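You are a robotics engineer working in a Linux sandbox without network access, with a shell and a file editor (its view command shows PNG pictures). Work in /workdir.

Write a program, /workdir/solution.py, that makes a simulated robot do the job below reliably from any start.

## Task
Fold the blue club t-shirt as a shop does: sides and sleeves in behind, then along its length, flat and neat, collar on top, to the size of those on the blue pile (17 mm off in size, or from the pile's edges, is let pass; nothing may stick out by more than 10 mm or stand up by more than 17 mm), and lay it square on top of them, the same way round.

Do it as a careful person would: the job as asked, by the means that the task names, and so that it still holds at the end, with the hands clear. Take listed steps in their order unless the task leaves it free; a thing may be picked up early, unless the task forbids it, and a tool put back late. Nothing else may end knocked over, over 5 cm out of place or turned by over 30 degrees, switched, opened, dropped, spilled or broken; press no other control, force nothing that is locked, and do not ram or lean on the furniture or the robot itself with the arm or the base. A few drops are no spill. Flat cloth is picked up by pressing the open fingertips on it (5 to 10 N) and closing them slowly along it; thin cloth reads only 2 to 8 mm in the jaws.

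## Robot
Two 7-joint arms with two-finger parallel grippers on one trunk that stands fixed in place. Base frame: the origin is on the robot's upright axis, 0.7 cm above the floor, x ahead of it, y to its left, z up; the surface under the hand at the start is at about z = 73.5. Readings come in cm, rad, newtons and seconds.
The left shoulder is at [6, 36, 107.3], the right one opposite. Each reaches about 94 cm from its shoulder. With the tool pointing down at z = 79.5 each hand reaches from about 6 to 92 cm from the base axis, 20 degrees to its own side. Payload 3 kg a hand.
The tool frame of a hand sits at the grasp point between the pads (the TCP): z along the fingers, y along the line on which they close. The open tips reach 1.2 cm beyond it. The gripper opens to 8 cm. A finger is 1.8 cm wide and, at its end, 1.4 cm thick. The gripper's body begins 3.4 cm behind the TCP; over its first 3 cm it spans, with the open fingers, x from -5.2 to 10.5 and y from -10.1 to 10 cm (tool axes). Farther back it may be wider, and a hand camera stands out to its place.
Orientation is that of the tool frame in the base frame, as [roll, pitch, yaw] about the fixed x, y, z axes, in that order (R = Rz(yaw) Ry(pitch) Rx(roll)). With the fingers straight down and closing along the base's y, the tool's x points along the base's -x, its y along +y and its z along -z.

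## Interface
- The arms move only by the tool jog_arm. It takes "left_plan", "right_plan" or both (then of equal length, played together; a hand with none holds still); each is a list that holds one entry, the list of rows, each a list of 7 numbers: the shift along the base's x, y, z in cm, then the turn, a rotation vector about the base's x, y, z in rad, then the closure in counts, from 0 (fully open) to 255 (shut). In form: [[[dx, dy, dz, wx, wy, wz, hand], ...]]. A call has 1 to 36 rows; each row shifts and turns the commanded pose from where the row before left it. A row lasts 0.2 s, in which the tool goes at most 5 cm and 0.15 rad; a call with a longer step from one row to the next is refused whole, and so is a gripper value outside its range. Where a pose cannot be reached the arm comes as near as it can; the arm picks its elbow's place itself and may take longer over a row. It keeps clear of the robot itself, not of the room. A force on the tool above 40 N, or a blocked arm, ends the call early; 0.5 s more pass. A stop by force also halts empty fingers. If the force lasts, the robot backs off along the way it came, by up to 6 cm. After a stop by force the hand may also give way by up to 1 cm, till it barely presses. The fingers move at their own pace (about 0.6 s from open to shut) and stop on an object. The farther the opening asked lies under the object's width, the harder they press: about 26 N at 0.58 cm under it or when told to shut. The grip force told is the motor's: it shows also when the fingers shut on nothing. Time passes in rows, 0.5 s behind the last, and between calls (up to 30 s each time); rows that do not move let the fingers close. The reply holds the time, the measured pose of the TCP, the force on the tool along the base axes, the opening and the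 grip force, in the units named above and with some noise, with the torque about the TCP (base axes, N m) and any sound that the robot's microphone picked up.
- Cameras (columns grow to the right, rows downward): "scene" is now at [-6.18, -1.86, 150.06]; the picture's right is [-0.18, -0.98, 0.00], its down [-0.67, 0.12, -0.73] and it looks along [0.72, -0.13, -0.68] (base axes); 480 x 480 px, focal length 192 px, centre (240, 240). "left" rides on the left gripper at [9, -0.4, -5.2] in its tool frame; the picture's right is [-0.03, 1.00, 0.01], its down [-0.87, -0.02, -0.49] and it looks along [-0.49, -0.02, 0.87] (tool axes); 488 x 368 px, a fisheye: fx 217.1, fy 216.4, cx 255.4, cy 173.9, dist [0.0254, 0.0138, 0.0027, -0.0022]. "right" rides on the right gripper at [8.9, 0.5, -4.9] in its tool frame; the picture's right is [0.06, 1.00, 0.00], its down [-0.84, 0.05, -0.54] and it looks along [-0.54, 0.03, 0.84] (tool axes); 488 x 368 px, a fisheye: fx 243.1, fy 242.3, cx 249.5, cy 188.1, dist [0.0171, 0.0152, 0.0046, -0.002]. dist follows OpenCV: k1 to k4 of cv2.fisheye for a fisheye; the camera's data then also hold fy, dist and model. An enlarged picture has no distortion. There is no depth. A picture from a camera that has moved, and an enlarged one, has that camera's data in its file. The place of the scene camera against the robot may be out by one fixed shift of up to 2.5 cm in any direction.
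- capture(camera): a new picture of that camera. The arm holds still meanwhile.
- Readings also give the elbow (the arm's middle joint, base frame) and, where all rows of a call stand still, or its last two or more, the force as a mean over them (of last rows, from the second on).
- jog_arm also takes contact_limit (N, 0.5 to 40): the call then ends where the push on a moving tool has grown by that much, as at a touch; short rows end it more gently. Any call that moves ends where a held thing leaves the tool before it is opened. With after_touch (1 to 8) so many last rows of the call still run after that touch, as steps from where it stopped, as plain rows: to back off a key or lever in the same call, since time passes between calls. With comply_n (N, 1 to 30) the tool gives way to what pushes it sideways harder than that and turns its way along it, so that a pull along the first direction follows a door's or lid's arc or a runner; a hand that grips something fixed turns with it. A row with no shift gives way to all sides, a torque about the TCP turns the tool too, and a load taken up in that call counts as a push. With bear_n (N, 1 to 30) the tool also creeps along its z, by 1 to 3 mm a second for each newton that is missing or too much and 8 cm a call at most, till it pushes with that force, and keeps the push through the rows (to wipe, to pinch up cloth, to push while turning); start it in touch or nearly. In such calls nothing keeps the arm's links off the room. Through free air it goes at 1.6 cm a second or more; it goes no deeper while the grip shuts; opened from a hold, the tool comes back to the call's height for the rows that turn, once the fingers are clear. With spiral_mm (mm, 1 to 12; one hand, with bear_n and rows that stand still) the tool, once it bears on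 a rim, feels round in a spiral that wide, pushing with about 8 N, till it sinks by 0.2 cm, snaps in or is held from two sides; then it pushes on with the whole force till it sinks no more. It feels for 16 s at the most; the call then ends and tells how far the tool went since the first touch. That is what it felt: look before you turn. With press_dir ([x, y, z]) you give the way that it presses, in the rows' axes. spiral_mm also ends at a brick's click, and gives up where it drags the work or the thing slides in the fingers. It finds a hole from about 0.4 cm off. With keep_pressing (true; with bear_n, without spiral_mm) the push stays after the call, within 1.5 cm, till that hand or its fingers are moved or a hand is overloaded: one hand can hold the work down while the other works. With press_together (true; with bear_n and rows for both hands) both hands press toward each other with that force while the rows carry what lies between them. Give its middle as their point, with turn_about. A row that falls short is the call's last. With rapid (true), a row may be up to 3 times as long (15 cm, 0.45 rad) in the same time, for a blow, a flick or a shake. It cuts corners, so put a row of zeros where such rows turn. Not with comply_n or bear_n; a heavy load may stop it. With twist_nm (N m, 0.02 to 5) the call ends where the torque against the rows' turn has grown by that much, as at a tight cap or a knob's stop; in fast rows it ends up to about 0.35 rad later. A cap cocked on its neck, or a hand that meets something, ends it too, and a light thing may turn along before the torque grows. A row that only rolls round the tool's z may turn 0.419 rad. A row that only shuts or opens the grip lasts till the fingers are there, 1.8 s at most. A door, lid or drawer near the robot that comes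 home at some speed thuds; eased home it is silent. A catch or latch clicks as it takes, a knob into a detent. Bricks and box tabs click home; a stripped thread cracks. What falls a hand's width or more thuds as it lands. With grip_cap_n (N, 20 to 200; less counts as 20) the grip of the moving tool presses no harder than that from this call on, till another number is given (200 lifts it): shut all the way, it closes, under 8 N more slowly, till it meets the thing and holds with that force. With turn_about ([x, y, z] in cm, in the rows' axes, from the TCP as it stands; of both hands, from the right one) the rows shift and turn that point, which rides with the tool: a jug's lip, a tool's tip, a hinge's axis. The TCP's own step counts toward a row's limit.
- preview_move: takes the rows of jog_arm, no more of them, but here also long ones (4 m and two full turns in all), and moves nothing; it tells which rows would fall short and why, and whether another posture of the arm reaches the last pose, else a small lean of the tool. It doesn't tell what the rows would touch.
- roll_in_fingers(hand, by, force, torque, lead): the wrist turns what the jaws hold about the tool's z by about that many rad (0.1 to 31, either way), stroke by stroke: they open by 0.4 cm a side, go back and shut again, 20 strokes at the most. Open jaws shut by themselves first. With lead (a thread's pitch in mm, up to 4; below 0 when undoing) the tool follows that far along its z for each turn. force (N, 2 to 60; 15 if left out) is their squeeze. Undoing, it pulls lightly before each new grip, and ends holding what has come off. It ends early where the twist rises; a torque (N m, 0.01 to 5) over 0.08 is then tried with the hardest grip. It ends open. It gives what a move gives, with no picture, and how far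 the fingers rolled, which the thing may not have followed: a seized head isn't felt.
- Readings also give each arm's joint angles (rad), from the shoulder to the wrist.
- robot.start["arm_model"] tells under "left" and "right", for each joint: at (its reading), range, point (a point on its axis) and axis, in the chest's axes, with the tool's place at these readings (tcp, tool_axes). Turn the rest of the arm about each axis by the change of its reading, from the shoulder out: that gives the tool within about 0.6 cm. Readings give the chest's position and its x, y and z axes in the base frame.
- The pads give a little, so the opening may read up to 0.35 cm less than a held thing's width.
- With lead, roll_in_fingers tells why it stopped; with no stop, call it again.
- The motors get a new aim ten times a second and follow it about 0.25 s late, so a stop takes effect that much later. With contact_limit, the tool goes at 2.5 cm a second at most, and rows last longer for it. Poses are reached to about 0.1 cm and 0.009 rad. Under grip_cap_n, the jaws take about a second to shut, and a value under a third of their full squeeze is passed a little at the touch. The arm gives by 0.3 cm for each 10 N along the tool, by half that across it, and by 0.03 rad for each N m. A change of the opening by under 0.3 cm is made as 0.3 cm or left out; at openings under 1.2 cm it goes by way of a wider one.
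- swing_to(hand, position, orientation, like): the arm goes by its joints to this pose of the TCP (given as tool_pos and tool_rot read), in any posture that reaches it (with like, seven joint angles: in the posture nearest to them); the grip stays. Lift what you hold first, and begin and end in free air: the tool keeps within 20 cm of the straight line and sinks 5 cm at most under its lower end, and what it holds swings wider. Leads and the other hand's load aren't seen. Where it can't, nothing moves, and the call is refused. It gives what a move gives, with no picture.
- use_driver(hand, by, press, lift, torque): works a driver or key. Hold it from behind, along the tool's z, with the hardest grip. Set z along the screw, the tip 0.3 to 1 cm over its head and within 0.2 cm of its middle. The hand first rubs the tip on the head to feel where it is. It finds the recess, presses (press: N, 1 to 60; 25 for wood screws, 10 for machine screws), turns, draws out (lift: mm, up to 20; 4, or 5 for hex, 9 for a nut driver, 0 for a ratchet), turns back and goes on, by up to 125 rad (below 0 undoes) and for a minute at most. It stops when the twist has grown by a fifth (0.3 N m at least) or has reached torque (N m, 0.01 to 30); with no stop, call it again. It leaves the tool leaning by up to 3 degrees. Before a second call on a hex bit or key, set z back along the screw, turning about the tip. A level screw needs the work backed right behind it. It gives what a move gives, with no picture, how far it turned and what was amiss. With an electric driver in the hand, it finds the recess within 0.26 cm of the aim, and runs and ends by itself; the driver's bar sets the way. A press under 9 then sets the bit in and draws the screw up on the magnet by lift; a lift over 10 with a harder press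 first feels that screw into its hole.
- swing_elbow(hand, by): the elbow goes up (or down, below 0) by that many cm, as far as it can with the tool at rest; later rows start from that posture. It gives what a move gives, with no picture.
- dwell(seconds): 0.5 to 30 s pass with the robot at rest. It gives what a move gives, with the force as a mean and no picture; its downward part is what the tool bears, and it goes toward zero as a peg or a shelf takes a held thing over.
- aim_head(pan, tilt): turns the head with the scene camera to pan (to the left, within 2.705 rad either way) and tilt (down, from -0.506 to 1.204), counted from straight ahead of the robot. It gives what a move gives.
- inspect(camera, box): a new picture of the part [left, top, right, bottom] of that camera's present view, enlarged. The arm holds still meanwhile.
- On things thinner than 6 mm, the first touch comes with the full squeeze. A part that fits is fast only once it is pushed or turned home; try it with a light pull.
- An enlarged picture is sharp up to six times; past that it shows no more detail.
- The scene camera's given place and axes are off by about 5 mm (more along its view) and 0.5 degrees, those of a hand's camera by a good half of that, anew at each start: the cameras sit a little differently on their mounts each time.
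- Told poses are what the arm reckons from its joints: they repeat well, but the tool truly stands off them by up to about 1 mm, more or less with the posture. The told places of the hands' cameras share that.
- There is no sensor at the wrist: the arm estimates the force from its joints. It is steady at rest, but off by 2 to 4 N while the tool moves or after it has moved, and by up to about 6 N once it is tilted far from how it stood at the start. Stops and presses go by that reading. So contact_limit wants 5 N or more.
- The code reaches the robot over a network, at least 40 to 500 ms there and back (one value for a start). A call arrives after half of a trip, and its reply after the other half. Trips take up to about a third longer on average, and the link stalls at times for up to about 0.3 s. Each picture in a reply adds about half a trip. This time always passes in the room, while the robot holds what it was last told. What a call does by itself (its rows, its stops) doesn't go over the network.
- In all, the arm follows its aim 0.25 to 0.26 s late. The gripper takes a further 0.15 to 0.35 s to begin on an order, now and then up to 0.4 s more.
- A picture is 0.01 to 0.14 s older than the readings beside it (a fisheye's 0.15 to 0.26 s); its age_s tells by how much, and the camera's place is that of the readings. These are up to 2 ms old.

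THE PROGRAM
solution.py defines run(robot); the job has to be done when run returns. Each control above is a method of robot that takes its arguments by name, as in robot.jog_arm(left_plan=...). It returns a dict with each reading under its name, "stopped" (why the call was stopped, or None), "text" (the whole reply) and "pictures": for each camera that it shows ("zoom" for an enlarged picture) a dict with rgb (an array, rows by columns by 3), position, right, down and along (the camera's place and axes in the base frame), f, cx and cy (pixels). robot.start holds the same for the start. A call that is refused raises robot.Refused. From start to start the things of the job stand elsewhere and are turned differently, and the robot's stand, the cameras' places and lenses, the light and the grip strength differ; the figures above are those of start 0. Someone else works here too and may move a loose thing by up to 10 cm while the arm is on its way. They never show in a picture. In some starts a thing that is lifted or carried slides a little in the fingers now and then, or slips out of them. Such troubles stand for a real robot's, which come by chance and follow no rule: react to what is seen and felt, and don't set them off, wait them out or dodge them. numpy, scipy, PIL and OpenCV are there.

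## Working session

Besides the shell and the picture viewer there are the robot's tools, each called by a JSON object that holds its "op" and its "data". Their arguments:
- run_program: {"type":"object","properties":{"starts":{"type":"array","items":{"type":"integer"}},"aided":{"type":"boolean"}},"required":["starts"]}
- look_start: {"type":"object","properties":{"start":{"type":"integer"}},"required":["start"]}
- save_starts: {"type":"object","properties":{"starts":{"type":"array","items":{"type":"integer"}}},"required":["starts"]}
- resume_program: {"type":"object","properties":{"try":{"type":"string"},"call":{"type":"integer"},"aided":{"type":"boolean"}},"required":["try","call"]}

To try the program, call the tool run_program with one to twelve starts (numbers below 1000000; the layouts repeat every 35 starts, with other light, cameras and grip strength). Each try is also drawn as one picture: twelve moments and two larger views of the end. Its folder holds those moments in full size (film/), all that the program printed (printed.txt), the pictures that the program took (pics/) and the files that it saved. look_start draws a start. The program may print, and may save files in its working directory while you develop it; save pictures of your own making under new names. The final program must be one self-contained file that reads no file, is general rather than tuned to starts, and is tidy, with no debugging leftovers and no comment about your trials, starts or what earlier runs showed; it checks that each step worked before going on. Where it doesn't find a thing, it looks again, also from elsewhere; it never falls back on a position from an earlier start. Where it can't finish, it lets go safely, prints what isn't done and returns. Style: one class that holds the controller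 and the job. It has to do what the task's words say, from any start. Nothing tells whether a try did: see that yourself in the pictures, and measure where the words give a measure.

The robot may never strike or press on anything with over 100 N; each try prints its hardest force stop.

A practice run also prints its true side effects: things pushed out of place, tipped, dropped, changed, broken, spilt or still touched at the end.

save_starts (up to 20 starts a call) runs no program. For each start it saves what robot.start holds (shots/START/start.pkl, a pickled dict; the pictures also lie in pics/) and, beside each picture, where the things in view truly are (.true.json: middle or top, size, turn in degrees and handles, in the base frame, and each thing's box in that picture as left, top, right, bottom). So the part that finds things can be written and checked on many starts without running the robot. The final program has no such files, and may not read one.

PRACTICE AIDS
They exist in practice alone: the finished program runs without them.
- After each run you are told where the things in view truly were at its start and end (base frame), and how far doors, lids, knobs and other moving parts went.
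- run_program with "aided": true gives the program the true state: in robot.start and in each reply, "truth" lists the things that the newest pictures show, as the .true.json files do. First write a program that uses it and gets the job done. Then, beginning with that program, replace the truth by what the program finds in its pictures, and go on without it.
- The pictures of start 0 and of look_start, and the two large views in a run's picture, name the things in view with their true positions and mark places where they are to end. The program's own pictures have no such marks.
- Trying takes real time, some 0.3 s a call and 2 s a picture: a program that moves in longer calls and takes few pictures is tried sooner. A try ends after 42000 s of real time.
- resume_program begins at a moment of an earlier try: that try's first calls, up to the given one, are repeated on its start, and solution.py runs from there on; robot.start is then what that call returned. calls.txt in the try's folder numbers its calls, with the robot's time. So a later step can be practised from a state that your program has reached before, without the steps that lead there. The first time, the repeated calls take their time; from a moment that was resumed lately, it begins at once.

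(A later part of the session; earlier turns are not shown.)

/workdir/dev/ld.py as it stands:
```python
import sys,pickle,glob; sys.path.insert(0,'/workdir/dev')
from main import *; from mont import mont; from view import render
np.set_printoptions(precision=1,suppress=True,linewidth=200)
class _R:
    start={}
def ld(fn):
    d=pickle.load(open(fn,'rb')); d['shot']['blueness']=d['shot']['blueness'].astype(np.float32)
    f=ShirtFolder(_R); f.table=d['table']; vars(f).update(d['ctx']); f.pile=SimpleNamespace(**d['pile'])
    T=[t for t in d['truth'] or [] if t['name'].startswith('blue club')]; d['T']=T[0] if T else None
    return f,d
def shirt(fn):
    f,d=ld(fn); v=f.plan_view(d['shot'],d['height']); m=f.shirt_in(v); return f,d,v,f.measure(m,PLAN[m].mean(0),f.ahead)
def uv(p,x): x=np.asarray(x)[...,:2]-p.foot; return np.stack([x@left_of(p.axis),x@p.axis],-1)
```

```bash
cd /workdir && sed -n 861,1140p dev/main.py; cat dev/hook.py
```

```text
        if self.misses > 2 or not all(self.in_reach(hand, points[hand]) for hand in HANDS):
            grips = {hand: self.grip(hand, self.hem_corner(shirt, SIDE[hand], 1.6), -shirt.axis) for hand in HANDS}
            self.move(self.on_own_sides(grips))
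            self.pinch(grips, 3.3, view)
            self.lay_by_hem(self.span())
            return
        self.pinch({hand: self.grip(hand, points[hand], heading(bearing(shirt.axis) + 0.35 * SIDE[hand]))
                    for hand in HANDS}, 3.2, view)
        span, drop = self.span(), 1.24 * shirt.width
        left = 8 if self.in_reach("right", self.spot(drop, 8 - half)) else 0
        self.move(self.lifted(6), self.pair(18, drop - 1, span, 0.35),
                  self.pair(8, drop + 6, span, 0.35, left))
        self.move(*(self.pair(ahead, height, span, 0.35, left) for ahead, height
                    in ((-4, drop + 2), (4, drop - 5), (drop - 5.5, 7), (drop, 2.6))), step=4)
        self.release(HANDS)
        self.shirt_at = self.spot(22, 0)

    def slide(self, view, shirt, offset):
        """Draws the shirt sideways to this offset under one hand's fingertips, and straightens it.

        This rolls the trailing sleeve out from under itself. Either hand has its camera on the
        right, away from the things on the mat.
        """
        hand = "left" if offset > self.offset(shirt) else "right"
        straight = bearing(0.7 * self.ahead + 0.3 * unit(self.spot(22, 0)))
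        turn = np.clip(straight - bearing(shirt.axis), -0.1, 0.1)
        axis = heading(bearing(shirt.axis) + turn)
        goal = SimpleNamespace(axis=axis, foot=self.spot(30.5, offset) - 30 * axis)
        u, v = SIDE[hand] * shirt.width / 2, 0.53 * shirt.length
        square = bearing(shirt.axis) + np.pi / 2
        yaw = min(square, self.easy_yaw(hand, self.place(shirt, u, v)) + WRIST_RANGE)
        u -= SIDE[hand] * (1.3 + 4.7 * np.sin(square - yaw))
        while not self.reaches(hand, np.r_[self.place(shirt, u, v), 1.2, yaw, 0, 0]) and v > 8:
            v -= 0.5
        start = {hand: np.r_[self.place(shirt, u, v), 1.8, yaw, 0, 0]}
        shift = self.place(goal, u, v) - self.place(shirt, u, v)
        self.move({OTHER[hand]: self.rest_pose(OTHER[hand]), **self.raised(start, 9)})
        self.press(start, 8, view, 7)
        self.move({hand: self.now(hand) + [*shift, 0, turn, 0, 0]}, step=1.2, bear_n=7)
        self.move(self.lifted(6, [hand]))
        self.shirt_at = self.place(goal, 0, 22)

    # ----------------------------------------------------------------- folding

    @staticmethod
    def arc(starts, goals, rise):
        """Waypoints on half an ellipse; with a rise of 1 it is half a circle."""
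        arc = []
        for angle in np.linspace(0, np.pi, 9):
            arc.append({})
            for hand in starts:
                change = goals[hand] - starts[hand]
                arc[-1][hand] = starts[hand] + change * (1 - np.cos(angle)) / 2
                arc[-1][hand][2] += rise * np.linalg.norm(change[:2]) / 2 * np.sin(angle)
        return arc

    def turn_over(self, arc, opening):
        """Carries pinched cloth over and lets go; after a slip it is laid back."""
        try:
            self.move(*arc, step=4)
        except RuntimeError:
            here = self.lifted(0)
            done = np.argmin([sum(np.linalg.norm((poses[hand] - here[hand])[:3]) for hand in HANDS)
                              for poses in arc])
            self.move(*arc[done::-1], step=4)
            self.release(HANDS, opening, rise=4)
            raise
        self.release(HANDS, opening, 1.5 * unit((arc[-1]["left"] - arc[0]["left"])[:2]), rise=4.5)

    def on_own_sides(self, poses):
        """These poses raised and moved sideways, so that the arms can pass each other."""
        leftward, clear = left_of(self.ahead), {}
        for hand, pose in poses.items():
            aside = max(0, 18 - SIDE[hand] * (pose[:2] - self.origin) @ leftward)
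            ahead = max(0, 40 - (pose[:2] - SHOULDER[hand][:2]) @ self.ahead)
            clear[hand] = np.r_[pose[:2] + SIDE[hand] * aside * leftward + ahead * self.ahead, 14, pose[3], 0, 0]
        return clear

    def parting(self, poses):
        """Waypoints on which the hands leave for their own sides: the second one low and first."""
        first, second = poses
        clear = self.on_own_sides(poses)
        return self.raised({first: poses[first], second: clear[second]}, 6, -3), clear

    def fold(self, ways, opening, view):
        """Makes a fold in the first of the ways, each its grips and arc, that the arms can go."""
        for grips, arc in ways:
            above = self.raised(arc[-1], 4.5)
            if self.feasible(self.on_own_sides(grips), self.raised(grips, 9, 4), grips, *arc,
                             above, *self.parting(above)):
                break
        self.move(self.on_own_sides(grips))
        try:
            self.pinch(grips, opening, view)
            self.turn_over(arc, opening)
        finally:
            self.move(*self.parting(self.lifted(0, grips)))

    def fold_side(self, far, view, shirt, lines):
        """Folds in the side of the hand `far`: it takes the sleeve, the other hand the hem.

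        `lines` tells how far from the middle the fold lies at the sleeve and at the hem. The
        hand at the hem ducks as much as it must to pass under the other arm.
        """
        near, side = OTHER[far], SIDE[far]
        outward = side * left_of(shirt.axis)
        sleeve = self.extreme(shirt, side, 0.5) - self.inset(1.2) * unit(outward + 0.45 * shirt.axis)
        ways = []
        for splay, duck, tilts in ((0, 0, (0.3, 0.3)), (0, 0.35, (0, 0.3)), (1, 0.35, (0, 0.15))):
            away = unit(shirt.axis + splay * outward)
            grips = {far: self.grip(far, sleeve, shirt.axis),
                     near: self.pose(near, self.hem_corner(shirt, side, 1.3), 1.8, -away, duck * away)}
            goals = {}
            for (hand, grip), line, tilt in zip(grips.items(), lines + FOLD_LOSS, tilts):
                flap = (grip[:2] - shirt.foot) @ outward - line
                goals[hand] = grip + [*(-2 * flap * outward), 0.8, 0, *(tilt * outward)]
                if not self.reaches(hand, goals[hand]):
                    goals[hand] = self.grip(hand, goals[hand][:2], -heading(grip[3])) + [0, 0, 1, 0, 0, 0]
            ways.append((grips, self.arc(grips, goals, 0.85)))
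        self.fold(ways, 2.8, view)

    def side_lines(self, shirt):
        """How far each side lies from the middle, at the sleeves and at the hem."""
        top, hem = (self.borders(shirt.mask, shirt.foot, shirt.axis, stations * shirt.length)
                    for stations in (np.linspace(0.62, 0.85, 9), np.linspace(0.05, 0.25, 9)))
        return {hand: np.array([np.median(top[hand]), np.median(hem[hand])]) for hand in HANDS}

    def fold_sides(self, view, shirt):
        """Folds both sides in to the pile's width, a little narrower toward the hem."""
        half = shirt.width / 2
        wanted, error = (self.pile.width - NARROWER) / 2, np.zeros(2)
        for hand in ("right", "left"):
            width = shirt.width
            for _ in range(4):
                lines = self.side_lines(shirt)
                target = lines[hand][1] - half + wanted
                if hand == "left":
                    error = lines["right"] + target - 2 * wanted
                if np.abs(error).max() > 2.5:
                    raise RuntimeError("a side fold came out crooked")
                try:
                    self.fold_side(hand, view, shirt, target - 0.7 * error)
                except RuntimeError as setback:
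                    print(f"The side fold had a setback: {setback}.")
                view, shirt = self.look_at_shirt()
                if shirt.width < width - 2:
                    break
            else:
                raise RuntimeError("the sides could not be folded")

    def fold_length(self):
        """Folds the hem over to the collar, first drawing the strip near if need be.

        The hands lean apart, so that the forearms have room.
        """
        view, strip = self.look_at_shirt()
        if abs(strip.width - self.pile.width + NARROWER.mean()) > 1.8 or strip.length < 1.8 * self.pile.length:
            raise RuntimeError("the folded sides do not match the pile")
        landing = 2 * (strip.length - self.pile.length) - 1.3
        pull = max(0, self.place(strip, 0, landing) @ self.ahead - EASY_REACH)
        halves = self.borders(strip.mask, strip.foot, strip.axis, [2, 3, 4])
        ways = []
        for inward, forward in ((0.15, 0.13), (0, 0), (0.3, 0)):
            grips, starts, goals = {}, {}, {}
            for hand in HANDS:
                outward = SIDE[hand] * left_of(strip.axis)
                u = SIDE[hand] * max(np.median(halves[hand]) - 1.8, 6)
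                hem = self.ends(strip, [u])[0][0]
                grips[hand] = self.pose(hand, self.place(strip, u, hem + self.inset(0.7)), 2.2, outward,
                                        forward * strip.axis - inward * outward)
                starts[hand] = grips[hand] + [*(-pull * strip.axis), 0.5, 0, 0, 0]
                goals[hand] = self.pose(hand, self.place(strip, u, landing - pull - hem), 3.7, outward,
                                        -0.3 * outward - 0.25 * strip.axis)
            ways.append((grips, self.arc(starts, goals, 0.73)))
        self.fold(ways, 3.6, view)
        self.shirt_at = self.place(strip, 0, strip.length - pull - 9)

    # ---------------------------------------------------------------- stacking

    def carry_to_pile(self):
        """Lifts the folded shirt by its fold and lays it on the pile, collar first, front up."""
        self.look_at_pile()
        view, parcel = self.look_at_shirt(1.2)
        pile = self.pile
        if abs(parcel.width - pile.width) > 2.4 or abs(parcel.length - pile.length) > 4:
            raise RuntimeError("the folded shirt does not match the pile")
        quarter = min((np.pi / 2, -np.pi / 2), key=lambda turn: max(
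            abs(bearing(parcel.axis) + turn - self.easy_yaw("right", parcel.foot)),
            abs(bearing(pile.axis) - turn - self.easy_yaw("right", pile.foot))))
        yaw = bearing(parcel.axis) + quarter
        self.pinch({"right": np.r_[self.place(parcel, 0, 3.2), 2.8, yaw, 0.22 * parcel.axis]},
                   8, view, force=10, bear_n=12)

        def over_pile(v, height, lean=0.0):
            return {"right": np.r_[self.place(pile, 0, v), pile.height + height,
                                   bearing(pile.axis) - quarter, lean * pile.axis]}

        drop, lean = pile.length - 4, 0.35 - 0.15 * max(0, pile.axis @ left_of(self.ahead))
        self.move(*({"right": np.r_[self.place(parcel, 0, v), height, yaw, 0, 0]}
                    for v, height in ((5.5, 11), (13, 20), (13, pile.height + drop + 5))),
                  over_pile(drop + 7, drop + 5), step=4)
        self.follow_pile()
        self.move(over_pile(drop + 7, drop + 1.5), over_pile(drop + 1, drop - 1), over_pile(11.5, 10),
                  over_pile(7.6, 5.5, lean / 2), over_pile(5.5, 2.7, lean), step=3)
        self.release(["right"], 4.8, -2 * pile.axis, rise=6)

    def follow_pile(self):
        """Goes by the pile's emblem, seen past the hanging shirt, if the pile has been moved."""
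        pile = self.pile
        found = self.emblem_near(self.picture("right"), pile.height, pile.emblem)
        if found is not None and 1.5 < np.linalg.norm(found[0] - pile.emblem) < 15:
            turn = heading(bearing(found[1]) - bearing(pile.emblem_axis))
            turn = np.array([turn, left_of(turn)])
            pile.centre, pile.foot = found[0] + (np.array([pile.centre, pile.foot]) - pile.emblem) @ turn
            pile.axis = pile.axis @ turn
            pile.emblem, pile.emblem_axis = found

    def over_stack(self, xy, height, turn=0.0):
        """The right hand this far over the pile's top, with its fingers across the pile."""
        pose = self.pose("right", self.pile.centre, 0, -self.pile.axis)
        return {"right": np.r_[xy, self.pile.height + height, pose[3] + turn, 0, 0]}

    def pat_flat(self):
        """Presses the folds down with the open fingertips."""
        spots = [(0, 2), (0, 7), (0, 12), (0, 17), (3, 14), (3, 8), (3, 2), (-3, 2), (-3, 8), (-3, 14)]
        self.set_opening(["right"], 8)
        self.travel(self.over_stack(self.pile.centre, 14))
        self.move(*(self.over_stack(self.place(self.pile, u, v), height)
                    for u, v in spots for height in (7, 3.2, 2.4, 2.4, 7)))

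    def square_up(self):
        """Nudges the shirt till it lies square on the pile, and checks its edges."""
        pile = self.pile
        for nudges_left in range(4, -1, -1):
            stack = self.folded_shirt(self.picture_from_above(pile.centre, 30), pile.height + 2.4, pile.centre)
            if stack is None:
                raise RuntimeError("the shirt does not lie folded and front up on the pile")
            shift = pile.centre - stack.centre
            turn = wrap(bearing(pile.emblem_axis) - bearing(stack.emblem_axis))
            if not nudges_left or np.linalg.norm(shift) < 0.5 and abs(turn) < 0.055:
                break
            start = stack.centre - pile.axis
            end = start + shift + min(PILE_SWAY, 2 * np.linalg.norm(shift)) * unit(shift)
            self.move(*(self.over_stack(start, height, -1.3 * turn) for height in (11, 3.5, 1.9)))
            self.move(self.over_stack(end, 1.9), step=0.4)
            self.move(self.lifted(6, ["right"]))
        excess = np.array([stack.length - pile.length, stack.width - pile.width])
        edges = np.abs(np.array([pile.axis, left_of(pile.axis)]) @ shift) + excess / 2
        if max(*np.abs(excess), *edges) > TOLERANCE or abs(turn) > 0.15:
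            raise RuntimeError("the shirt does not lie square on the pile")

    def persist(self, step):
        """Gives a step three tries."""
        for _ in range(2):
            try:
                return step()
            except RuntimeError as setback:
                print(f"Trying again: {setback}.")
                self.let_go()
        return step()

    def fold_and_carry(self):
        self.fold_sides(*self.spread())
        self.persist(self.fold_length)
        self.persist(self.carry_to_pile)

    def run(self):
        try:
            self.survey()
            self.persist(self.fold_and_carry)
            self.pat_flat()
            self.square_up()
            print("The shirt lies folded on the pile.")
        except RuntimeError as failure:
            print(f"Not done: {failure}.")
        if self.origin is not None:
            with suppress(RuntimeError):
                self.let_go()




# ---- development hook ----
import time, pickle, traceback
_log=open('log.txt','w',buffering=1)
_arm=open('arm.txt','w',buffering=1)
def print(*a): _log.write(' '.join(map(str,a))+'\n')
np.set_printoptions(precision=1,suppress=True,linewidth=200)
class Stop(BaseException): pass
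def _brief(r):
    if isinstance(r,SimpleNamespace) and hasattr(r,'length'):
        return 'c%s a%.1f L%.1f W%.1f'%(r.centre,np.degrees(bearing(r.axis)),r.length,r.width)+(' h%.2f e%s ea%.1f'%(r.height,r.emblem,np.degrees(bearing(r.emblem_axis))) if hasattr(r,'height') else '')
    if isinstance(r,tuple): return ' '.join(_brief(x) for x in r)
    if isinstance(r,(bool,np.bool_,str,float,int)): return str(r)
    return ''
class Dev(ShirtFolder):
    LIMIT=1e9; STOP_AT=None; REAL=1e9
    def __init__(s,robot):
        super().__init__(robot); s.n=0; s.t0=time.time(); s.k=0; s.depth=0; s.marks=None
    def call(s,name,**k):
        if s.state.get('t',0)>s.LIMIT or time.time()-s.t0>s.REAL: raise Stop('limit')
        s.n+=1; t=s.state.get('t',0)
        if name=='swing_to': print('      swing',s.n,k['hand'],np.array(s.state[k['hand']+'_joint angles']))
        r=super().call(name,**k)
        for l in r['text'].split('\n'):
            if not l.startswith(('t:','left_','right_','chest','head','taken','left joints','right joints','stops so far','hardest press','every row')) and 'of its own' not in l and 'as was asked' not in l: print('      >',s.n,name,l.replace('out of reach, approached as far as the arm can','').replace('; another posture of the arm reaches the last pose','')[:130])
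        if name in('jog_arm','swing_to'):
            c=99 if s.mat is None else np.array(s.state['right_elbow'][:2])@left_of(s.ahead)-s.mat+100
            _arm.write('%d %s t%.1f wall %.0f '%(s.n,name[:5],s.state['t'],c)+' | '.join('%s e%s q%s'%(s.now(h),np.array(s.state[h+'_elbow']).round(),np.array(s.state[h+'_joint angles'])) for h in HANDS)+'\n')
            if c<11: print('      ! elbow to wall %.0f'%c,s.n)
        return r
    def truth(s):
        for t in s.state.get('truth',[]):
            if t['name'].startswith('blue club'): return t
    def picture(s,cam):
        s.shot=super().picture(cam); s.shot['name']=cam; return s.shot
    def keep(s,tag,height=0.4,centre=None):
        s.k+=1; sh={k:v for k,v in s.shot.items()}
        s.kept=dict(tag=tag,shot=sh,table=s.table,height=height,centre=centre,truth=s.state.get('truth'),pinch=[],n=s.n,
                    ctx={k:getattr(s,k) for k in ('ahead','near','mat','origin','shirt_at')},pile=s.slim(s.pile),hands={h:s.now(h) for h in HANDS})
        s.kept['shot']['blueness']=sh['blueness'].astype(np.float16); s.flush()
    def slim(s,p): return None if p is None else {k:v for k,v in vars(p).items() if k!='mask'}
    def flush(s): pickle.dump(s.kept,open('v%02d_%s.pkl'%(s.k,s.kept['tag']),'wb'))
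    def look_at_shirt(s,height=0.4):
        v,p=super().look_at_shirt(height); s.keep('shirt',height,s.shirt_at); t=s.truth()
        print('    look',s.n,_brief(p),'area %.0f'%(p.mask.sum()/25),'flat/sl',int(s.body_is_flat(p)),'%.3f %.3f off %.1f'%(s.sleeve_reach(p,1),s.sleeve_reach(p,-1),s.offset(p)),'open',t and t['lies_open'],'top %.1f'%(t['top_z']-s.table) if t else '')
        return v,p
    def look_at_pile(s):
        super().look_at_pile(); s.keep('pile',s.pile.height-.7,s.pile.centre); print('    pile',s.n,_brief(s.pile))
    def follow_pile(s):
        e=s.pile.emblem; super().follow_pile(); s.keep('over',s.pile.height,s.pile.centre); f=s.emblem_near(s.shot,s.pile.height,e); t=s.truth()
        print('    over: emblem moved',f and f[0]-e,'hang',t and (s.tool('right')[0][2]-np.array([t['neck']]+t['own_corners'][:2])[:,2]))
    def folded_shirt(s,shot,height,near):
        r=super().folded_shirt(shot,height,near); t=s.truth()
        if height>5.2 and r is not None and s.pile: print('    stack',s.n,'off',uv(s.pile,r.centre)-[0,s.pile.length/2],'emb',uv(s.pile,r.emblem)-uv(s.pile,s.pile.emblem),'ang %.1f L%.1f W%.1f'%(np.degrees(bearing(r.emblem_axis)-bearing(s.pile.emblem_axis)),r.length,r.width),t and 'top %.1f'%(t['top_z']-s.table))
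        return r
    def recognise(s,p):
        f=super().recognise(p); print('    fit %.2f axis %.0f crease %d hem %d sleeves %d'%(f.match,np.degrees(bearing(f.axis)),f.crease,len(f.hem),len(f.sleeves))); return f
    def press(s,grips,*a,**k):
        s.kept['pinch']+=[g for g in grips.values()]; s.flush(); super().press(grips,*a,**k)
    def release(s,hands,*a,**k):
        s.lastw={h:s.state[h+'_gripper_width'] for h in HANDS}; super().release(hands,*a,**k)
    def plan_view(s,shot,height=0.4):
        s.lastview=super().plan_view(shot,height)
        if height==0.7: s.keep('trail',0.7,s.spot(16,0))
        return s.lastview
    def pinch(s,grips,opening,view=None,**k):
        t=s.state['t']
        try: super().pinch(grips,opening,view,**k)
        except RuntimeError: print('    MISS',getattr(s,'lastw','')); raise
        finally:
            m=''
            if view is not None:
                a=s.lastview.seen&(np.linalg.norm(PLAN-next(iter(grips.values()))[:2],axis=2)<6); m='diff %.2f'%np.mean(s.lastview.cloth[a]!=view.cloth[a])
            print('    pinch',s.n,m,*['%s %s lean%.2f F%.0f w%.2f'%(h[0],s.now(h)[:3],np.linalg.norm(s.now(h)[4:]),s.state[h+'_force'][2],s.state[h+'_gripper_width']) for h in grips],'dt %.1f'%(s.state['t']-t))
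    def survey(s):
        super().survey(); s.keep('pile',s.pile.height-.7,s.pile.centre)
        print('    table %.2f yaw %.1f near %.1f mat %.1f origin %s pile %s'%(s.table,np.degrees(bearing(s.ahead)),s.near,s.mat,s.origin,_brief(s.pile)))
    def zoom(s,xy,h=2,R=17):
        c=s.call('capture',camera='scene')['pictures']['scene']; d=np.r_[xy,s.table+h]-c['position']; z=d@c['along']
        u,v=c['cx']+c['f']*(d@c['right'])/z,c['cy']+c['f']*(d@c['down'])/z; r=c['f']*R/z
        s.call('inspect',camera='scene',box=[int(u-r),int(v-r),int(u+r),int(v+r)])
    def top(s,tag):
        s.call('capture',camera='right'); t=s.truth(); print('    top',tag,s.n,t and '%.1f'%(t['top_z']-s.table),t and (np.array(t['own_corners'])[:,2]-s.table))
    def hm(s,tag):
        shots=[]
        for dx,dy in((0,-3),(0,9),(8,3)):
            c=s.picture_from_above(s.pile.centre+[dx,0],22,dy); shots.append({k:v for k,v in c.items() if k not in('blueness','brightness','gripper')})
        s.nh=getattr(s,'nh',0)+1; pickle.dump(shots,open('hm_%02d_%s.pkl'%(s.nh,tag),'wb')); t=s.truth()
        if t: print('    hm',tag,s.n,'top %.1f'%(t['top_z']-s.table),'neck',uv(s.pile,t['neck']),'hem',uv(s.pile,t['own_corners'][:2])[:,1],'foldc',np.sort(uv(s.pile,t['corners'])[:,1])[:2])
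    def final_zoom(s):
        s.zoom(s.pile.centre,5)
        for t in s.state.get('truth',[]):
            if 't-shirt' in t['name']: print('    truth',{k:v for k,v in t.items() if k not in('box','name')})
def _stage(name):
    inner=getattr(Dev,name)
    def f(s,*a,**k):
        print('%s n%d t%.0f real%.0f'%(name,s.n,s.state.get('t',0),time.time()-s.t0),*[x for x in a if isinstance(x,(str,float)) or type(x)==int and x>0])
        if name==s.STOP_AT: raise Stop(name)
        try: r=inner(s,*a,**k)
        finally:
            if name=='square_up': s.keep('stack',s.pile.height+1.7,s.pile.centre)
        if _brief(r): print('    ->',_brief(r))
        return r
    setattr(Dev,name,f)
for _n in 'survey pick draw_out lay_hanging_side_out lay_by_hem slide flip lay_by_shoulders fold_side fold_length carry_to_pile touch_stack pat_flat square_up let_go'.split():
    if hasattr(Dev,_n): _stage(_n)
def go(d,f):
    try: f()
    except Stop as e: print('STOP',e)
    except Exception: print(traceback.format_exc())
    print('end n%d t%.0f real%.0f'%(d.n,d.state.get('t',0),time.time()-d.t0)); d.LIMIT=d.REAL=1e9
    if d.pile is not None: d.final_zoom()
def run(robot):
    d=Dev(robot); go(d,d.run)
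def uv(p,x): x=np.asarray(x)[...,:2]-p.foot; return np.stack([x@left_of(p.axis),x@p.axis],-1)
```

```bash
cd /workdir && cat /tmp/fl.py; python3 /tmp/fl.py runs/042_start40/v*_shirt.pkl runs/042_start45/v*_shirt.pkl; cat runs/042_start40/log.txt | cut -c1-170 | head -120
```

```text
import sys; sys.path.insert(0,'/workdir/dev')
from ld import *
np.set_printoptions(precision=1,suppress=True)
for f in sys.argv[1:]:
    r=shirt(f); s=r[0]; sh=r[-1]
    if sh.length<38 or sh.width<28: continue
    sides = s.borders(sh.mask, sh.foot, sh.axis, np.linspace(4, 20, 17))
    missing = [(s.place(sh, side * sh.width / 2, 0) - s.extreme(sh, side, -1)) @ unit(side * left_of(sh.axis) - sh.axis) for side in (1, -1)]
    drops = sh.length - s.ends(sh, [13, -13])[1]
    if not s.body_is_flat(sh): print(f[5:].replace('_shirt.pkl',''),'L%.1f W%.1f r%.2f'%(sh.length,sh.width,sh.length/sh.width),'sides',np.array([np.abs(x-sh.width/2).max() for x in sides.values()]),'miss',np.array(missing),'drops',drops,'foot %.1f'%(sh.foot@s.ahead-s.near))
042_start40/v08 L40.9 W32.9 r1.24 sides [0.3 0.2] miss [0.3 0.6] drops [2.8 2.6] foot 3.5
042_start40/v10 L41.0 W32.9 r1.25 sides [0.3 0.4] miss [-0.1  0.8] drops [2.8 4. ] foot 4.7
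042_start40/v11 L40.3 W32.7 r1.23 sides [0.9 0.4] miss [0.3 0.3] drops [3.7 2.3] foot 3.3
042_start40/v13 L41.5 W32.9 r1.26 sides [0.2 0.4] miss [0.1 0.8] drops [4.3 4.3] foot 4.7
042_start40/v14 L39.9 W32.9 r1.21 sides [5.  0.3] miss [0.5 0.4] drops [3.8 2.1] foot 3.9
042_start40/v17 L40.0 W32.8 r1.22 sides [0.4 0.4] miss [0.4 0.6] drops [3.4 2.5] foot 4.4
042_start40/v20 L39.9 W33.1 r1.21 sides [0.5 0.4] miss [0.4 0.6] drops [3.5 2.6] foot 4.7
042_start40/v23 L40.2 W32.9 r1.22 sides [0.6 0.4] miss [0.4 0.6] drops [3.4 2.6] foot 4.4
042_start40/v27 L40.8 W32.9 r1.24 sides [0.4 0.2] miss [0.2 0.2] drops [2.7 2.8] foot 2.5
042_start40/v29 L40.3 W30.7 r1.31 sides [0.5 4.8] miss [ 0.7 -1.1] drops [2.6 4.6] foot 7.3
042_start40/v30 L40.1 W33.1 r1.21 sides [0.2 0.3] miss [0.5 0.4] drops [3.2 3.5] foot 3.4
042_start40/v33 L40.9 W32.9 r1.24 sides [0.2 0.3] miss [0.8 0.1] drops [2.9 4.2] foot 3.5
042_start40/v35 L40.0 W30.6 r1.31 sides [0.8 5.1] miss [ 0.7 -1.2] drops [2.9 4.9] foot 7.9
042_start40/v36 L40.5 W32.9 r1.23 sides [0.3 0.5] miss [0.7 0.4] drops [2.1 3.9] foot 2.7
042_start40/v38 L39.9 W30.5 r1.31 sides [0.6 5.7] miss [ 0.7 -1.1] drops [3.1 5. ] foot 8.3
042_start40/v39 L40.9 W32.8 r1.25 sides [0.4 0.5] miss [0.6 0.3] drops [2.3 4.3] foot 2.7
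042_start40/v41 L39.7 W30.5 r1.30 sides [0.8 5.4] miss [ 0.6 -1.3] drops [2.9 5.1] foot 8.0
042_start40/v42 L40.3 W32.9 r1.22 sides [0.3 0.5] miss [0.8 0.2] drops [2.5 4. ] foot 2.7
042_start45/v05 L43.4 W31.2 r1.39 sides [0.2 0.5] miss [0.3 2.9] drops [3.4 4.3] foot 0.4
042_start45/v09 L41.1 W32.7 r1.26 sides [0.2 0.2] miss [0.2 0.8] drops [3.1 2.7] foot 2.4
042_start45/v12 L40.9 W32.5 r1.26 sides [0.3 0.3] miss [0.5 0.7] drops [2.5 3.2] foot 3.0
042_start45/v13 L41.1 W32.5 r1.26 sides [0.3 0.3] miss [0.2 0.6] drops [3.3 2.9] foot 2.2
042_start45/v16 L41.3 W31.3 r1.32 sides [0.9 1. ] miss [2.4 1. ] drops [2.6 4. ] foot 3.1
042_start45/v17 L41.0 W32.6 r1.26 sides [0.2 0.4] miss [0.2 0.8] drops [3.3 2.1] foot 2.5
042_start45/v20 L41.5 W30.5 r1.36 sides [1.4 1.3] miss [3.3 0.6] drops [2.3 3.9] foot 2.6
042_start45/v22 L41.5 W30.5 r1.36 sides [1.2 1.3] miss [3.2 0.7] drops [2.5 3.8] foot 2.4
survey n0 t0 real0
    table 74.40 yaw -4.5 near 46.8 mat 46.0 origin [49.  7.] pile c[ 68.9 -34.8] a-22.4 L21.9 W18.2 h3.73 e[ 67.8 -33.6] ea-23.0
    look 16 c[67.9  0.9] a-7.0 L18.5 W21.5 area 357 flat/sl 0 0.915 0.958 off -5.5 open 0.24 top 7.3
    fit 0.44 axis 86 crease 0 hem 0 sleeves 0
pick n16 t26 real23 right
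    pinch 22 diff 0.13 r [ 73.2 -11.1   1.4] lean0.00 F5 w0.36 dt 7.6
draw_out n22 t38 real63 right
    pinch 28  l [71.7  9.9  1.4] lean0.00 F7 w0.33 dt 6.6
lay_hanging_side_out n28 t53 real220
    look 33 c[74.8  2.5] a1.3 L33.3 W31.6 area 1081 flat/sl 0 0.958 0.844 off -1.0 open 0.69 top 4.2
    fit 0.90 axis 8 crease 10 hem 2 sleeves 2
    pinch 40 diff 0.04 l [58.5 15.2  1.4] lean0.01 F5 w0.27 r [ 62.4 -11.1   1.4] lean0.00 F7 w0.41 dt 11.9
lay_by_hem n40 t85 real408 26.618750909837974
    look 46 c[65.2  5.3] a-4.9 L36.2 W32.1 area 1170 flat/sl 0 0.795 0.741 off -0.5 open 0.77 top 2.7
lay_by_shoulders n46 t103 real529
    pinch 51 diff 0.15 l [79.  17.9  1.4] lean0.01 F5 w0.44 r [76.5 -9.5  1.4] lean0.01 F7 w0.28 dt 13.1
    look 57 c[72.4  5.4] a-4.8 L43.6 W32.2 area 1385 flat/sl 1 0.629 0.637 off 0.3 open 0.91 top 2.5
slide n57 t130 real683 12
    look 66 c[73.6 15.2] a6.4 L42.0 W31.8 area 1376 flat/sl 1 0.645 0.770 off 11.8 open 0.91 top 2.2
slide n66 t150 real754
    look 75 c[71.2  3.9] a-8.0 L40.9 W32.9 area 1406 flat/sl 0 0.821 0.709 off -1.9 open 0.92 top 2.7
lay_by_shoulders n75 t167 real814
    pinch 80 diff 0.13 l [89.  15.3  1.6] lean0.40 F6 w0.45 r [ 85.1 -12.3   1.6] lean0.30 F4 w0.28 dt 14.6
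    look 86 c[72.9  4.8] a-1.5 L43.7 W32.2 area 1401 flat/sl 1 0.661 0.632 off 0.2 open 0.92 top 2.3
slide n86 t197 real982 12
    look 95 c[73.3 16. ] a3.1 L41.0 W32.9 area 1388 flat/sl 0 0.689 0.777 off 12.2 open 0.92 top 2.4
slide n95 t217 real1050
    look 104 c[70.3  3.9] a-16.0 L40.3 W32.7 area 1399 flat/sl 0 0.842 0.738 off -3.3 open 0.92 top 2.5
lay_by_shoulders n104 t233 real1107
    pinch 109 diff 0.09 l [88.5 13.2  1.6] lean0.43 F6 w0.47 r [ 82.2 -14.    1.5] lean0.04 F5 w0.48 dt 13.0
    look 115 c[72.8  5.4] a1.0 L43.4 W32.4 area 1396 flat/sl 1 0.596 0.699 off 1.2 open 0.92 top 2.0
slide n115 t262 real1300 12
    look 124 c[73.4 16.2] a4.7 L41.5 W32.9 area 1362 flat/sl 0 0.611 0.789 off 12.6 open 0.9 top 2.3
slide n124 t284 real1374
    look 133 c[70.8  3.7] a-14.6 L39.9 W32.9 area 1376 flat/sl 0 0.795 0.769 off -3.3 open 0.91 top 2.4
lay_by_shoulders n133 t301 real1438
    pinch 138 diff 0.09 l [88.8 13.5  1.6] lean0.43 F4 w0.26 r [ 83.4 -14.1   1.5] lean0.12 F6 w0.48 dt 13.5
    look 144 c[72.9  6.1] a0.8 L43.5 W32.2 area 1401 flat/sl 1 0.619 0.684 off 1.7 open 0.91 top 2.3
slide n144 t331 real1607 12
    look 153 c[73.5 15.7] a4.3 L42.1 W32.9 area 1409 flat/sl 1 0.646 0.791 off 12.0 open 0.91 top 2.1
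slide n153 t352 real1677
    look 162 c[71.6  4. ] a-10.7 L40.0 W32.8 area 1386 flat/sl 0 0.800 0.783 off -2.3 open 0.91 top 2.3
lay_by_shoulders n162 t368 real1726
    pinch 167 diff 0.08 l [88.9 15.   1.6] lean0.41 F5 w0.21 r [ 84.9 -12.8   1.6] lean0.28 F6 w0.44 dt 13.2
    look 173 c[72.7  5.3] a-0.1 L43.6 W32.4 area 1422 flat/sl 1 0.652 0.691 off 0.8 open 0.93 top 2.3
slide n173 t398 real1898 12
    look 182 c[73.8 15.6] a5.0 L42.2 W32.9 area 1430 flat/sl 1 0.672 0.803 off 12.1 open 0.94 top 2.2
slide n182 t419 real1952
    look 191 c[71.9  3.7] a-10.0 L39.9 W33.1 area 1408 flat/sl 0 0.841 0.811 off -2.4 open 0.94 top 2.4
lay_by_shoulders n191 t436 real2005
    pinch 196 diff 0.10 l [89.  14.9  1.6] lean0.40 F6 w0.27 r [ 85.4 -13.2   1.6] lean0.30 F5 w0.41 dt 14.5
    look 202 c[73.1  6. ] a-1.7 L43.7 W32.4 area 1395 flat/sl 1 0.605 0.671 off 1.4 open 0.91 top 2.2
slide n202 t466 real2126 12
    look 211 c[73.5 15.5] a3.4 L42.3 W32.9 area 1402 flat/sl 1 0.609 0.803 off 11.7 open 0.92 top 1.9
slide n211 t486 real2173
    look 220 c[71.6  4. ] a-11.1 L40.2 W32.9 area 1396 flat/sl 0 0.788 0.806 off -2.3 open 0.92 top 2.3
lay_by_shoulders n220 t502 real2211
    pinch 226 diff 0.06 l [56.5 22.4  1.4] lean0.01 F5 w0.26 r [50.2 -6.3  1.4] lean0.01 F5 w0.52 dt 10.8
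lay_by_hem n226 t518 real2253 29.31711275006459
    look 232 c[64.9  4.7] a-4.5 L35.4 W32.1 area 1171 flat/sl 0 0.787 0.781 off -1.0 open 0.79 top 2.0
lay_by_shoulders n232 t536 real2328
    pinch 237 diff 0.05 l [78.8 17.3  1.4] lean0.00 F6 w0.43 r [76.3 -9.8  1.4] lean0.01 F8 w0.35 dt 15.5
    look 243 c[72.7  4.8] a-3.7 L44.0 W32.1 area 1417 flat/sl 1 0.692 0.648 off -0.2 open 0.92 top 2.2
slide n243 t567 real2479 12
    look 252 c[74.6 14.4] a7.0 L40.6 W30.4 area 1335 flat/sl 1 0.753 0.779 off 11.4 open 0.89 top 2.1
slide n252 t588 real2531
    look 261 c[70.1  4.4] a-10.0 L40.8 W32.9 area 1430 flat/sl 0 0.834 0.784 off -1.8 open 0.95 top 2.3
lay_by_shoulders n261 t604 real2572
    pinch 266 diff 0.09 l [88.4 15.5  1.6] lean0.39 F5 w0.19 r [ 83.3 -12.2   1.5] lean0.16 F5 w0.41 dt 12.9
    look 272 c[73.1  5.1] a-2.8 L43.5 W31.8 area 1388 flat/sl 1 0.705 0.638 off 0.2 open 0.91 top 2.8
slide n272 t633 real2694 12
    look 281 c[74.8 14.2] a10.5 L40.3 W30.7 area 1320 flat/sl 0 0.768 0.751 off 11.8 open 0.88 top 2.2
slide n281 t655 real2739
    look 290 c[70.7  3.4] a-7.7 L40.1 W33.1 area 1365 flat/sl 0 0.825 0.732 off -2.4 open 0.91 top 2.4
lay_by_shoulders n290 t671 real2779
    pinch 295 diff 0.08 l [87.9 15.4  1.6] lean0.37 F6 w0.41 r [ 83.5 -12.6   1.5] lean0.16 F5 w0.47 dt 12.9
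    look 301 c[73.8  4.9] a0.3 L43.4 W32.1 area 1353 flat/sl 1 0.599 0.670 off 0.6 open 0.89 top 2.6
slide n301 t698 real2887 12
    look 310 c[75.1 14. ] a10.7 L40.9 W31.2 area 1312 flat/sl 1 0.617 0.783 off 11.6 open 0.87 top 2.1
slide n310 t720 real2944
Trying again: the shirt could not be spread out.
let_go n317 t732 real2979
    look 322 c[71.1  3.3] a-4.5 L40.9 W32.9 area 1388 flat/sl 0 0.780 0.767 off -2.0 open 0.92 top 2.3
lay_by_shoulders n322 t740 real2984
    pinch 327 diff 0.07 l [88.2 16.1  1.6] lean0.41 F5 w0.42 r [ 84.9 -12.    1.6] lean0.29 F7 w0.45 dt 13.4
    look 333 c[73.3  5. ] a-2.0 L43.4 W32.2 area 1373 flat/sl 1 0.675 0.642 off 0.3 open 0.9 top 3.0
slide n333 t768 real3094 12
    look 342 c[75.3 14.3] a10.6 L40.0 W30.6 area 1294 flat/sl 0 0.716 0.786 off 12.0 open 0.87 top 2.7
slide n342 t790 real3139
    look 351 c[70.2  3.2] a-7.6 L40.5 W32.9 area 1393 flat/sl 0 0.831 0.774 off -2.6 open 0.92 top 1.9
lay_by_shoulders n351 t806 real3174
    pinch 356 diff 0.10 l [88.5 14.9  1.6] lean0.39 F5 w0.40 r [ 82.9 -12.8   1.5] lean0.12 F6 w0.41 dt 14.8
    look 362 c[73.5  4.7] a-1.0 L43.5 W32.2 area 1389 flat/sl 1 0.678 0.641 off 0.2 open 0.91 top 2.7
slide n362 t836 real3270 12
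    look 371 c[75.6 14.2] a12.0 L39.9 W30.5 area 1301 flat/sl 0 0.719 0.800 off 12.2 open 0.86 top 2.8
slide n371 t858 real3315
    look 380 c[70.3  3.1] a-6.6 L40.9 W32.8 area 1395 flat/sl 0 0.827 0.762 off -2.6 open 0.92 top 2.2
lay_by_shoulders n380 t874 real3348
    pinch 385 diff 0.11 l [88.7 15.   1.6] lean0.38 F5 w0.21 r [ 83.4 -12.6   1.5] lean0.16 F6 w0.37 dt 14.6
    look 391 c[73.   4.7] a-0.5 L43.5 W32.0 area 1354 flat/sl 1 0.657 0.626 off 0.2 open 0.9 top 2.6
slide n391 t905 real3442 12
    look 400 c[75.3 14.4] a10.8 L39.7 W30.5 area 1284 flat/sl 0 0.711 0.774 off 12.1 open 0.86 top 2.8
slide n400 t925 real3484
    look 409 c[70.1  3.3] a-7.4 L40.3 W32.9 area 1379 flat/sl 0 0.829 0.760 off -2.5 open 0.92 top 2.0
lay_by_shoulders n409 t941 real3515
    pinch 414 diff 0.08 l [87.8 15.2  1.6] lean0.39 F7 w0.30 r [ 83.  -12.6   1.5] lean0.12 F6 w0.44 dt 12.4
STOP limit
end n418 t964 real3601
    truth {'centre': [74.5, 4.7, 74.8], 'corners': [[88.7, -12.0, 75.3], [88.7, 22.2, 75.0], [52.5, 21.7, 74.6], [51.1, -10.6, 75.2]], 'top_z': 77.3, 'own_corners': [[51.
    truth {'centre': [68.6, -34.6, 77.4], 'corners': [[80.4, -29.5, 77.9], [60.8, -23.9, 77.6], [55.3, -36.7, 77.6], [73.1, -46.6, 78.0]], 'top_z': 78.4}
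    truth {'centre': [67.9, -34.9, 75.4], 'corners': [[79.8, -30.4, 76.1], [60.6, -23.9, 75.7], [54.6, -36.4, 75.6], [71.8, -47.1, 76.0]], 'top_z': 76.4}
```

```bash
cd /workdir && cat /tmp/rel.py; cat dev/hm.py; cat dev/ld.py; cat dev/res.py; cat dev/view.py
```

```text
import sys,time; sys.path.insert(0,'/workdir/dev')
from ld import *
def relief(self, shots, centre):
    window = ndimage.find_objects(np.int8(np.abs(PLAN - centre).max(axis=2) < 18))[0]
    grid = PLAN[window]
    levels, agreement, blue = np.arange(-1, 11, 0.1), [], []
    for level in levels:
        views = [self.segment(shot, np.dstack([grid, np.full(grid.shape[:2], self.table + level)])) for shot in shots]
        grains = [view.brightness - cv2.GaussianBlur(view.brightness, (0, 0), 2) for view in views]
        grain = sum(grain / np.sqrt(cv2.GaussianBlur(grain ** 2, (0, 0), 2) + 1e-5) for grain in grains)
        agreement.append(cv2.GaussianBlur(grain ** 2, (0, 0), 3))
        blue.append(np.all([view.cloth for view in views], axis=0))
    best = ndimage.median_filter(np.argmax(agreement, axis=0), 5)
    return levels[best], np.take_along_axis(np.array(blue), best[None], 0)[0], np.max(agreement,0)/len(shots)**2
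def prep(f,s):
    f.call=lambda *a,**k:{'pictures':{'x':s}}; return f.picture('x')
f,d=ld(sys.argv[1]); ims=[]
for fn in sorted(glob.glob(sys.argv[2]+'/hm_*.pkl')):
    t=time.time(); H,m,q=relief(f,[prep(f,s) for s in pickle.load(open(fn,'rb'))],f.pile.centre)
    print('%.1fs'%(time.time()-t),np.percentile(H[m],[5,50,99,100]),'table',np.percentile(H[~m],[10,25,50,75]),np.percentile(q[m],[1,10,50]).round(2)*10,np.percentile(q[~m],[10,50,90])*10)
    im=cv2.applyColorMap(np.uint8(np.clip((H+1)/10,0,1)*255),cv2.COLORMAP_JET); im2=im.copy(); im2[~m]=60
    ims.append(cv2.resize(np.vstack([x.transpose(1,0,2)[::-1,::-1] for x in(im,im2)]),None,fx=1.5,fy=1.5))
cv2.imwrite('/tmp/m.png',np.hstack(ims))
# hm.py ctx.pkl run  -> height maps from hm_*.pkl (lists of shots) -> /tmp/m.png
import sys; sys.path.insert(0,'/workdir/dev')
from ld import *
from view import sample
def heights(shots,pile,table,lo=2.5,hi=10.5):
    S=8; V,U=np.meshgrid(np.arange(25,-3,-1/S),np.arange(12,-12,-1/S),indexing='ij')
    P=pile.foot+U[...,None]*left_of(pile.axis)+V[...,None]*pile.axis; hs=np.arange(lo,hi,0.1); C=[]; cols=[]
    for h in hs:
        ims=[sample(s,np.dstack([P,U*0+table+h])).astype(np.float32) for s in shots]; cols.append(np.mean(ims,0))
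        g=[np.log(i.sum(2)+10) for i in ims]; g=[cv2.GaussianBlur(x,(0,0),0.8)-cv2.GaussianBlur(x,(0,0),3) for x in g]
        g=np.array([x/np.sqrt(cv2.GaussianBlur(x*x,(0,0),3)+1e-5) for x in g]); n=len(g)
        C.append(cv2.GaussianBlur((g.sum(0)**2-(g**2).sum(0))/n/(n-1),(0,0),4))
    C=np.array(C); k=C.argmax(0); k=ndimage.median_filter(k,7); q=np.take_along_axis(C,k[None],0)[0]; col=np.take_along_axis(np.array(cols),k[None,...,None],0)[0]
    H=hs[k]; b=np.log((col[...,0]+6)/(col[...,2]+6)); m=ndimage.binary_fill_holes(b>np.percentile(b,8)+.36); m=ndimage.binary_erosion(m,iterations=4)&(q>0.15)
    return H,m,col,U,V,q
def draw(H,m,col,U,V,q,tag,base=4.5):
    im=cv2.applyColorMap(np.uint8(np.clip((H-base)/3.5,0,1)*255),cv2.COLORMAP_JET); im[~m]=60
    c=np.uint8(255*(col/np.percentile(col,95)).clip(0,1)**.7); out=cv2.resize(np.vstack([c,im]),None,fx=1.4,fy=1.4)
    cv2.putText(out,tag,(3,16),0,.55,(0,0,255),2); return out
if __name__=='__main__':
    f,d=ld(sys.argv[1]); ims=[]
    for fn in [x for r in sys.argv[2:] for x in sorted(glob.glob(r+'/hm_*.pkl'))]:
        r=heights(pickle.load(open(fn,'rb')),f.pile,f.table); H,m,_,U,V,q=r; tag=fn[5:8]+fn.split('hm_')[1][2:-4]
        print(tag,'med %.1f p99 %.1f'%(np.median(H[m]),np.percentile(H[m],99)),'along',np.array([np.median(H[m&(abs(V-v)<1)&(abs(U)<7)]) if (m&(abs(V-v)<1)&(abs(U)<7)).any() else 0 for v in range(1,22,2)]))
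        ims.append(draw(*r,tag))
    cv2.imwrite('/tmp/m.png',np.hstack(ims))
import sys,pickle,glob; sys.path.insert(0,'/workdir/dev')
from main import *; from mont import mont; from view import render
np.set_printoptions(precision=1,suppress=True,linewidth=200)
class _R:
    start={}
def ld(fn):
    d=pickle.load(open(fn,'rb')); d['shot']['blueness']=d['shot']['blueness'].astype(np.float32)
    f=ShirtFolder(_R); f.table=d['table']; vars(f).update(d['ctx']); f.pile=SimpleNamespace(**d['pile'])
    T=[t for t in d['truth'] or [] if t['name'].startswith('blue club')]; d['T']=T[0] if T else None
    return f,d
def shirt(fn):
    f,d=ld(fn); v=f.plan_view(d['shot'],d['height']); m=f.shirt_in(v); return f,d,v,f.measure(m,PLAN[m].mean(0),f.ahead)
def uv(p,x): x=np.asarray(x)[...,:2]-p.foot; return np.stack([x@left_of(p.axis),x@p.axis],-1)
# usage: res.py ctx.pkl < body   -> builds solution.py that restores ctx and runs body(d)
import sys,pickle,numpy as np,textwrap
d=pickle.load(open(sys.argv[1],'rb'))
L=lambda v: 'np.array(%r)'%v.tolist() if isinstance(v,np.ndarray) else repr(float(v))
s=open('dev/main.py').read()+open('dev/hook.py').read()
s+='def body(d):\n'+textwrap.indent(sys.stdin.read(),'    ')
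s+='\ndef run(robot):\n    d=Dev(robot); d.table=%r\n'%float(d['table'])
for k,v in d['ctx'].items(): s+='    d.%s=%s\n'%(k,L(v))
s+='    d.pile=SimpleNamespace(%s)\n'%','.join('%s=%s'%(k,L(v)) for k,v in d['pile'].items())
s+='''    d.state.setdefault('arm_model',{h:{'range':[[-3.648,2.077]]*7} for h in HANDS})
    for h in HANDS: d.closure[h]=255 if d.state[h+'_gripper_force']>5 else max(0,round(255*(1-d.state[h+'_gripper_width']/8)))
    go(d,lambda:body(d))
'''
open('solution.py','w').write(s)
# usage: view.py COLS SIZE files(pkl)...  -> /tmp/m.png ; plan views with robot at the bottom (x up, y left)
import sys,pickle,os; sys.path.insert(0,'/workdir/dev')
from main import *; from mont import mont
def sample(shot,P):
    rays=P-shot['position']; x,y,z=(rays@shot[a] for a in('right','down','along'))
    if shot.get('model')=='fisheye':
        r=np.hypot(x,y)+1e-9; a=np.arctan2(r,z); g=a*np.polyval([*shot['dist'][::-1],1],a*a)/r
    else: g=1/np.maximum(z,1e-3)
    return cv2.remap(shot['rgb'][...,::-1].copy(),(shot['cx']+shot['f']*x*g).astype(np.float32),(shot['cy']+shot.get('fy',shot['f'])*y*g).astype(np.float32),cv2.INTER_CUBIC)
def render(f,R=None,N=480):
    d=pickle.load(open(f,'rb')); sh=d['shot']; sh['blueness']=sh['blueness'].astype(np.float32); tag=d['tag']
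    if tag=='hang':
        l,r=[d['hands'][h][:3]+[0,0,d['table']] for h in HANDS]; t=np.linspace(-30,30,N); A,D=np.meshgrid(-t,t+25)
        im=sample(sh,(l+r)/2+A[...,None]*unit(l-r)-D[...,None]*[0,0,1])
        for k in range(0,56,10): cv2.line(im,(0,int((k+5)*N/60)),(10,int((k+5)*N/60)),(0,255,255),1)
    else:
        R=R or float(os.environ.get('R',0)) or {'shirt':30,'trail':36}.get(tag,17); c=np.array(d['centre']); t=np.linspace(R,-R,N); Y,X=np.meshgrid(c[1]+t,c[0]+t)
        im=sample(sh,np.dstack([X,Y,X*0+d['table']+d['height']]))
        im=np.clip(im*(150/max(60,np.percentile(im,70))),0,255).astype(np.uint8)
        px=lambda p:(int(round((c[1]+R-p[1])*N/2/R)),int(round((c[0]+R-p[0])*N/2/R)))
        x=d['ctx']
        if x['origin'] is not None: cv2.drawMarker(im,px(x['origin']),(0,255,0),0,10)
        for g in d['pinch']:
            e=left_of(heading(g[3]))*1.5; cv2.line(im,px(g[:2]-e),px(g[:2]+e),(0,0,255),2)
        p=d['pile']
        if p and tag in('pile','stack'):
            q=[p['centre']+a*p['length']/2*p['axis']+b*p['width']/2*left_of(p['axis']) for a,b in((1,1),(1,-1),(-1,-1),(-1,1))]
            cv2.polylines(im,[np.array([px(a) for a in q])],True,(0,255,255),1)
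        for t_ in d['truth'] or []:
            if t_['name'].startswith('blue club') and 'own_corners' in t_:
                for i,q in enumerate(t_['own_corners']): cv2.circle(im,px(q),3,(255,0,255),-1); cv2.putText(im,str(i),px(q),0,.6,(255,0,255),2)
        cv2.line(im,(5,N-5),(5+int(10*N/2/R),N-5),(0,255,255),2)
    cv2.putText(im,f.split('start')[-1].replace('.pkl','').replace('/',' ')+' n%d'%d['n'],(3,22),0,0.8,(0,255,255),2)
    return im
if __name__=='__main__':
    mont([render(f) for f in sys.argv[3:]],cols=int(sys.argv[1]),size=int(sys.argv[2]))
```

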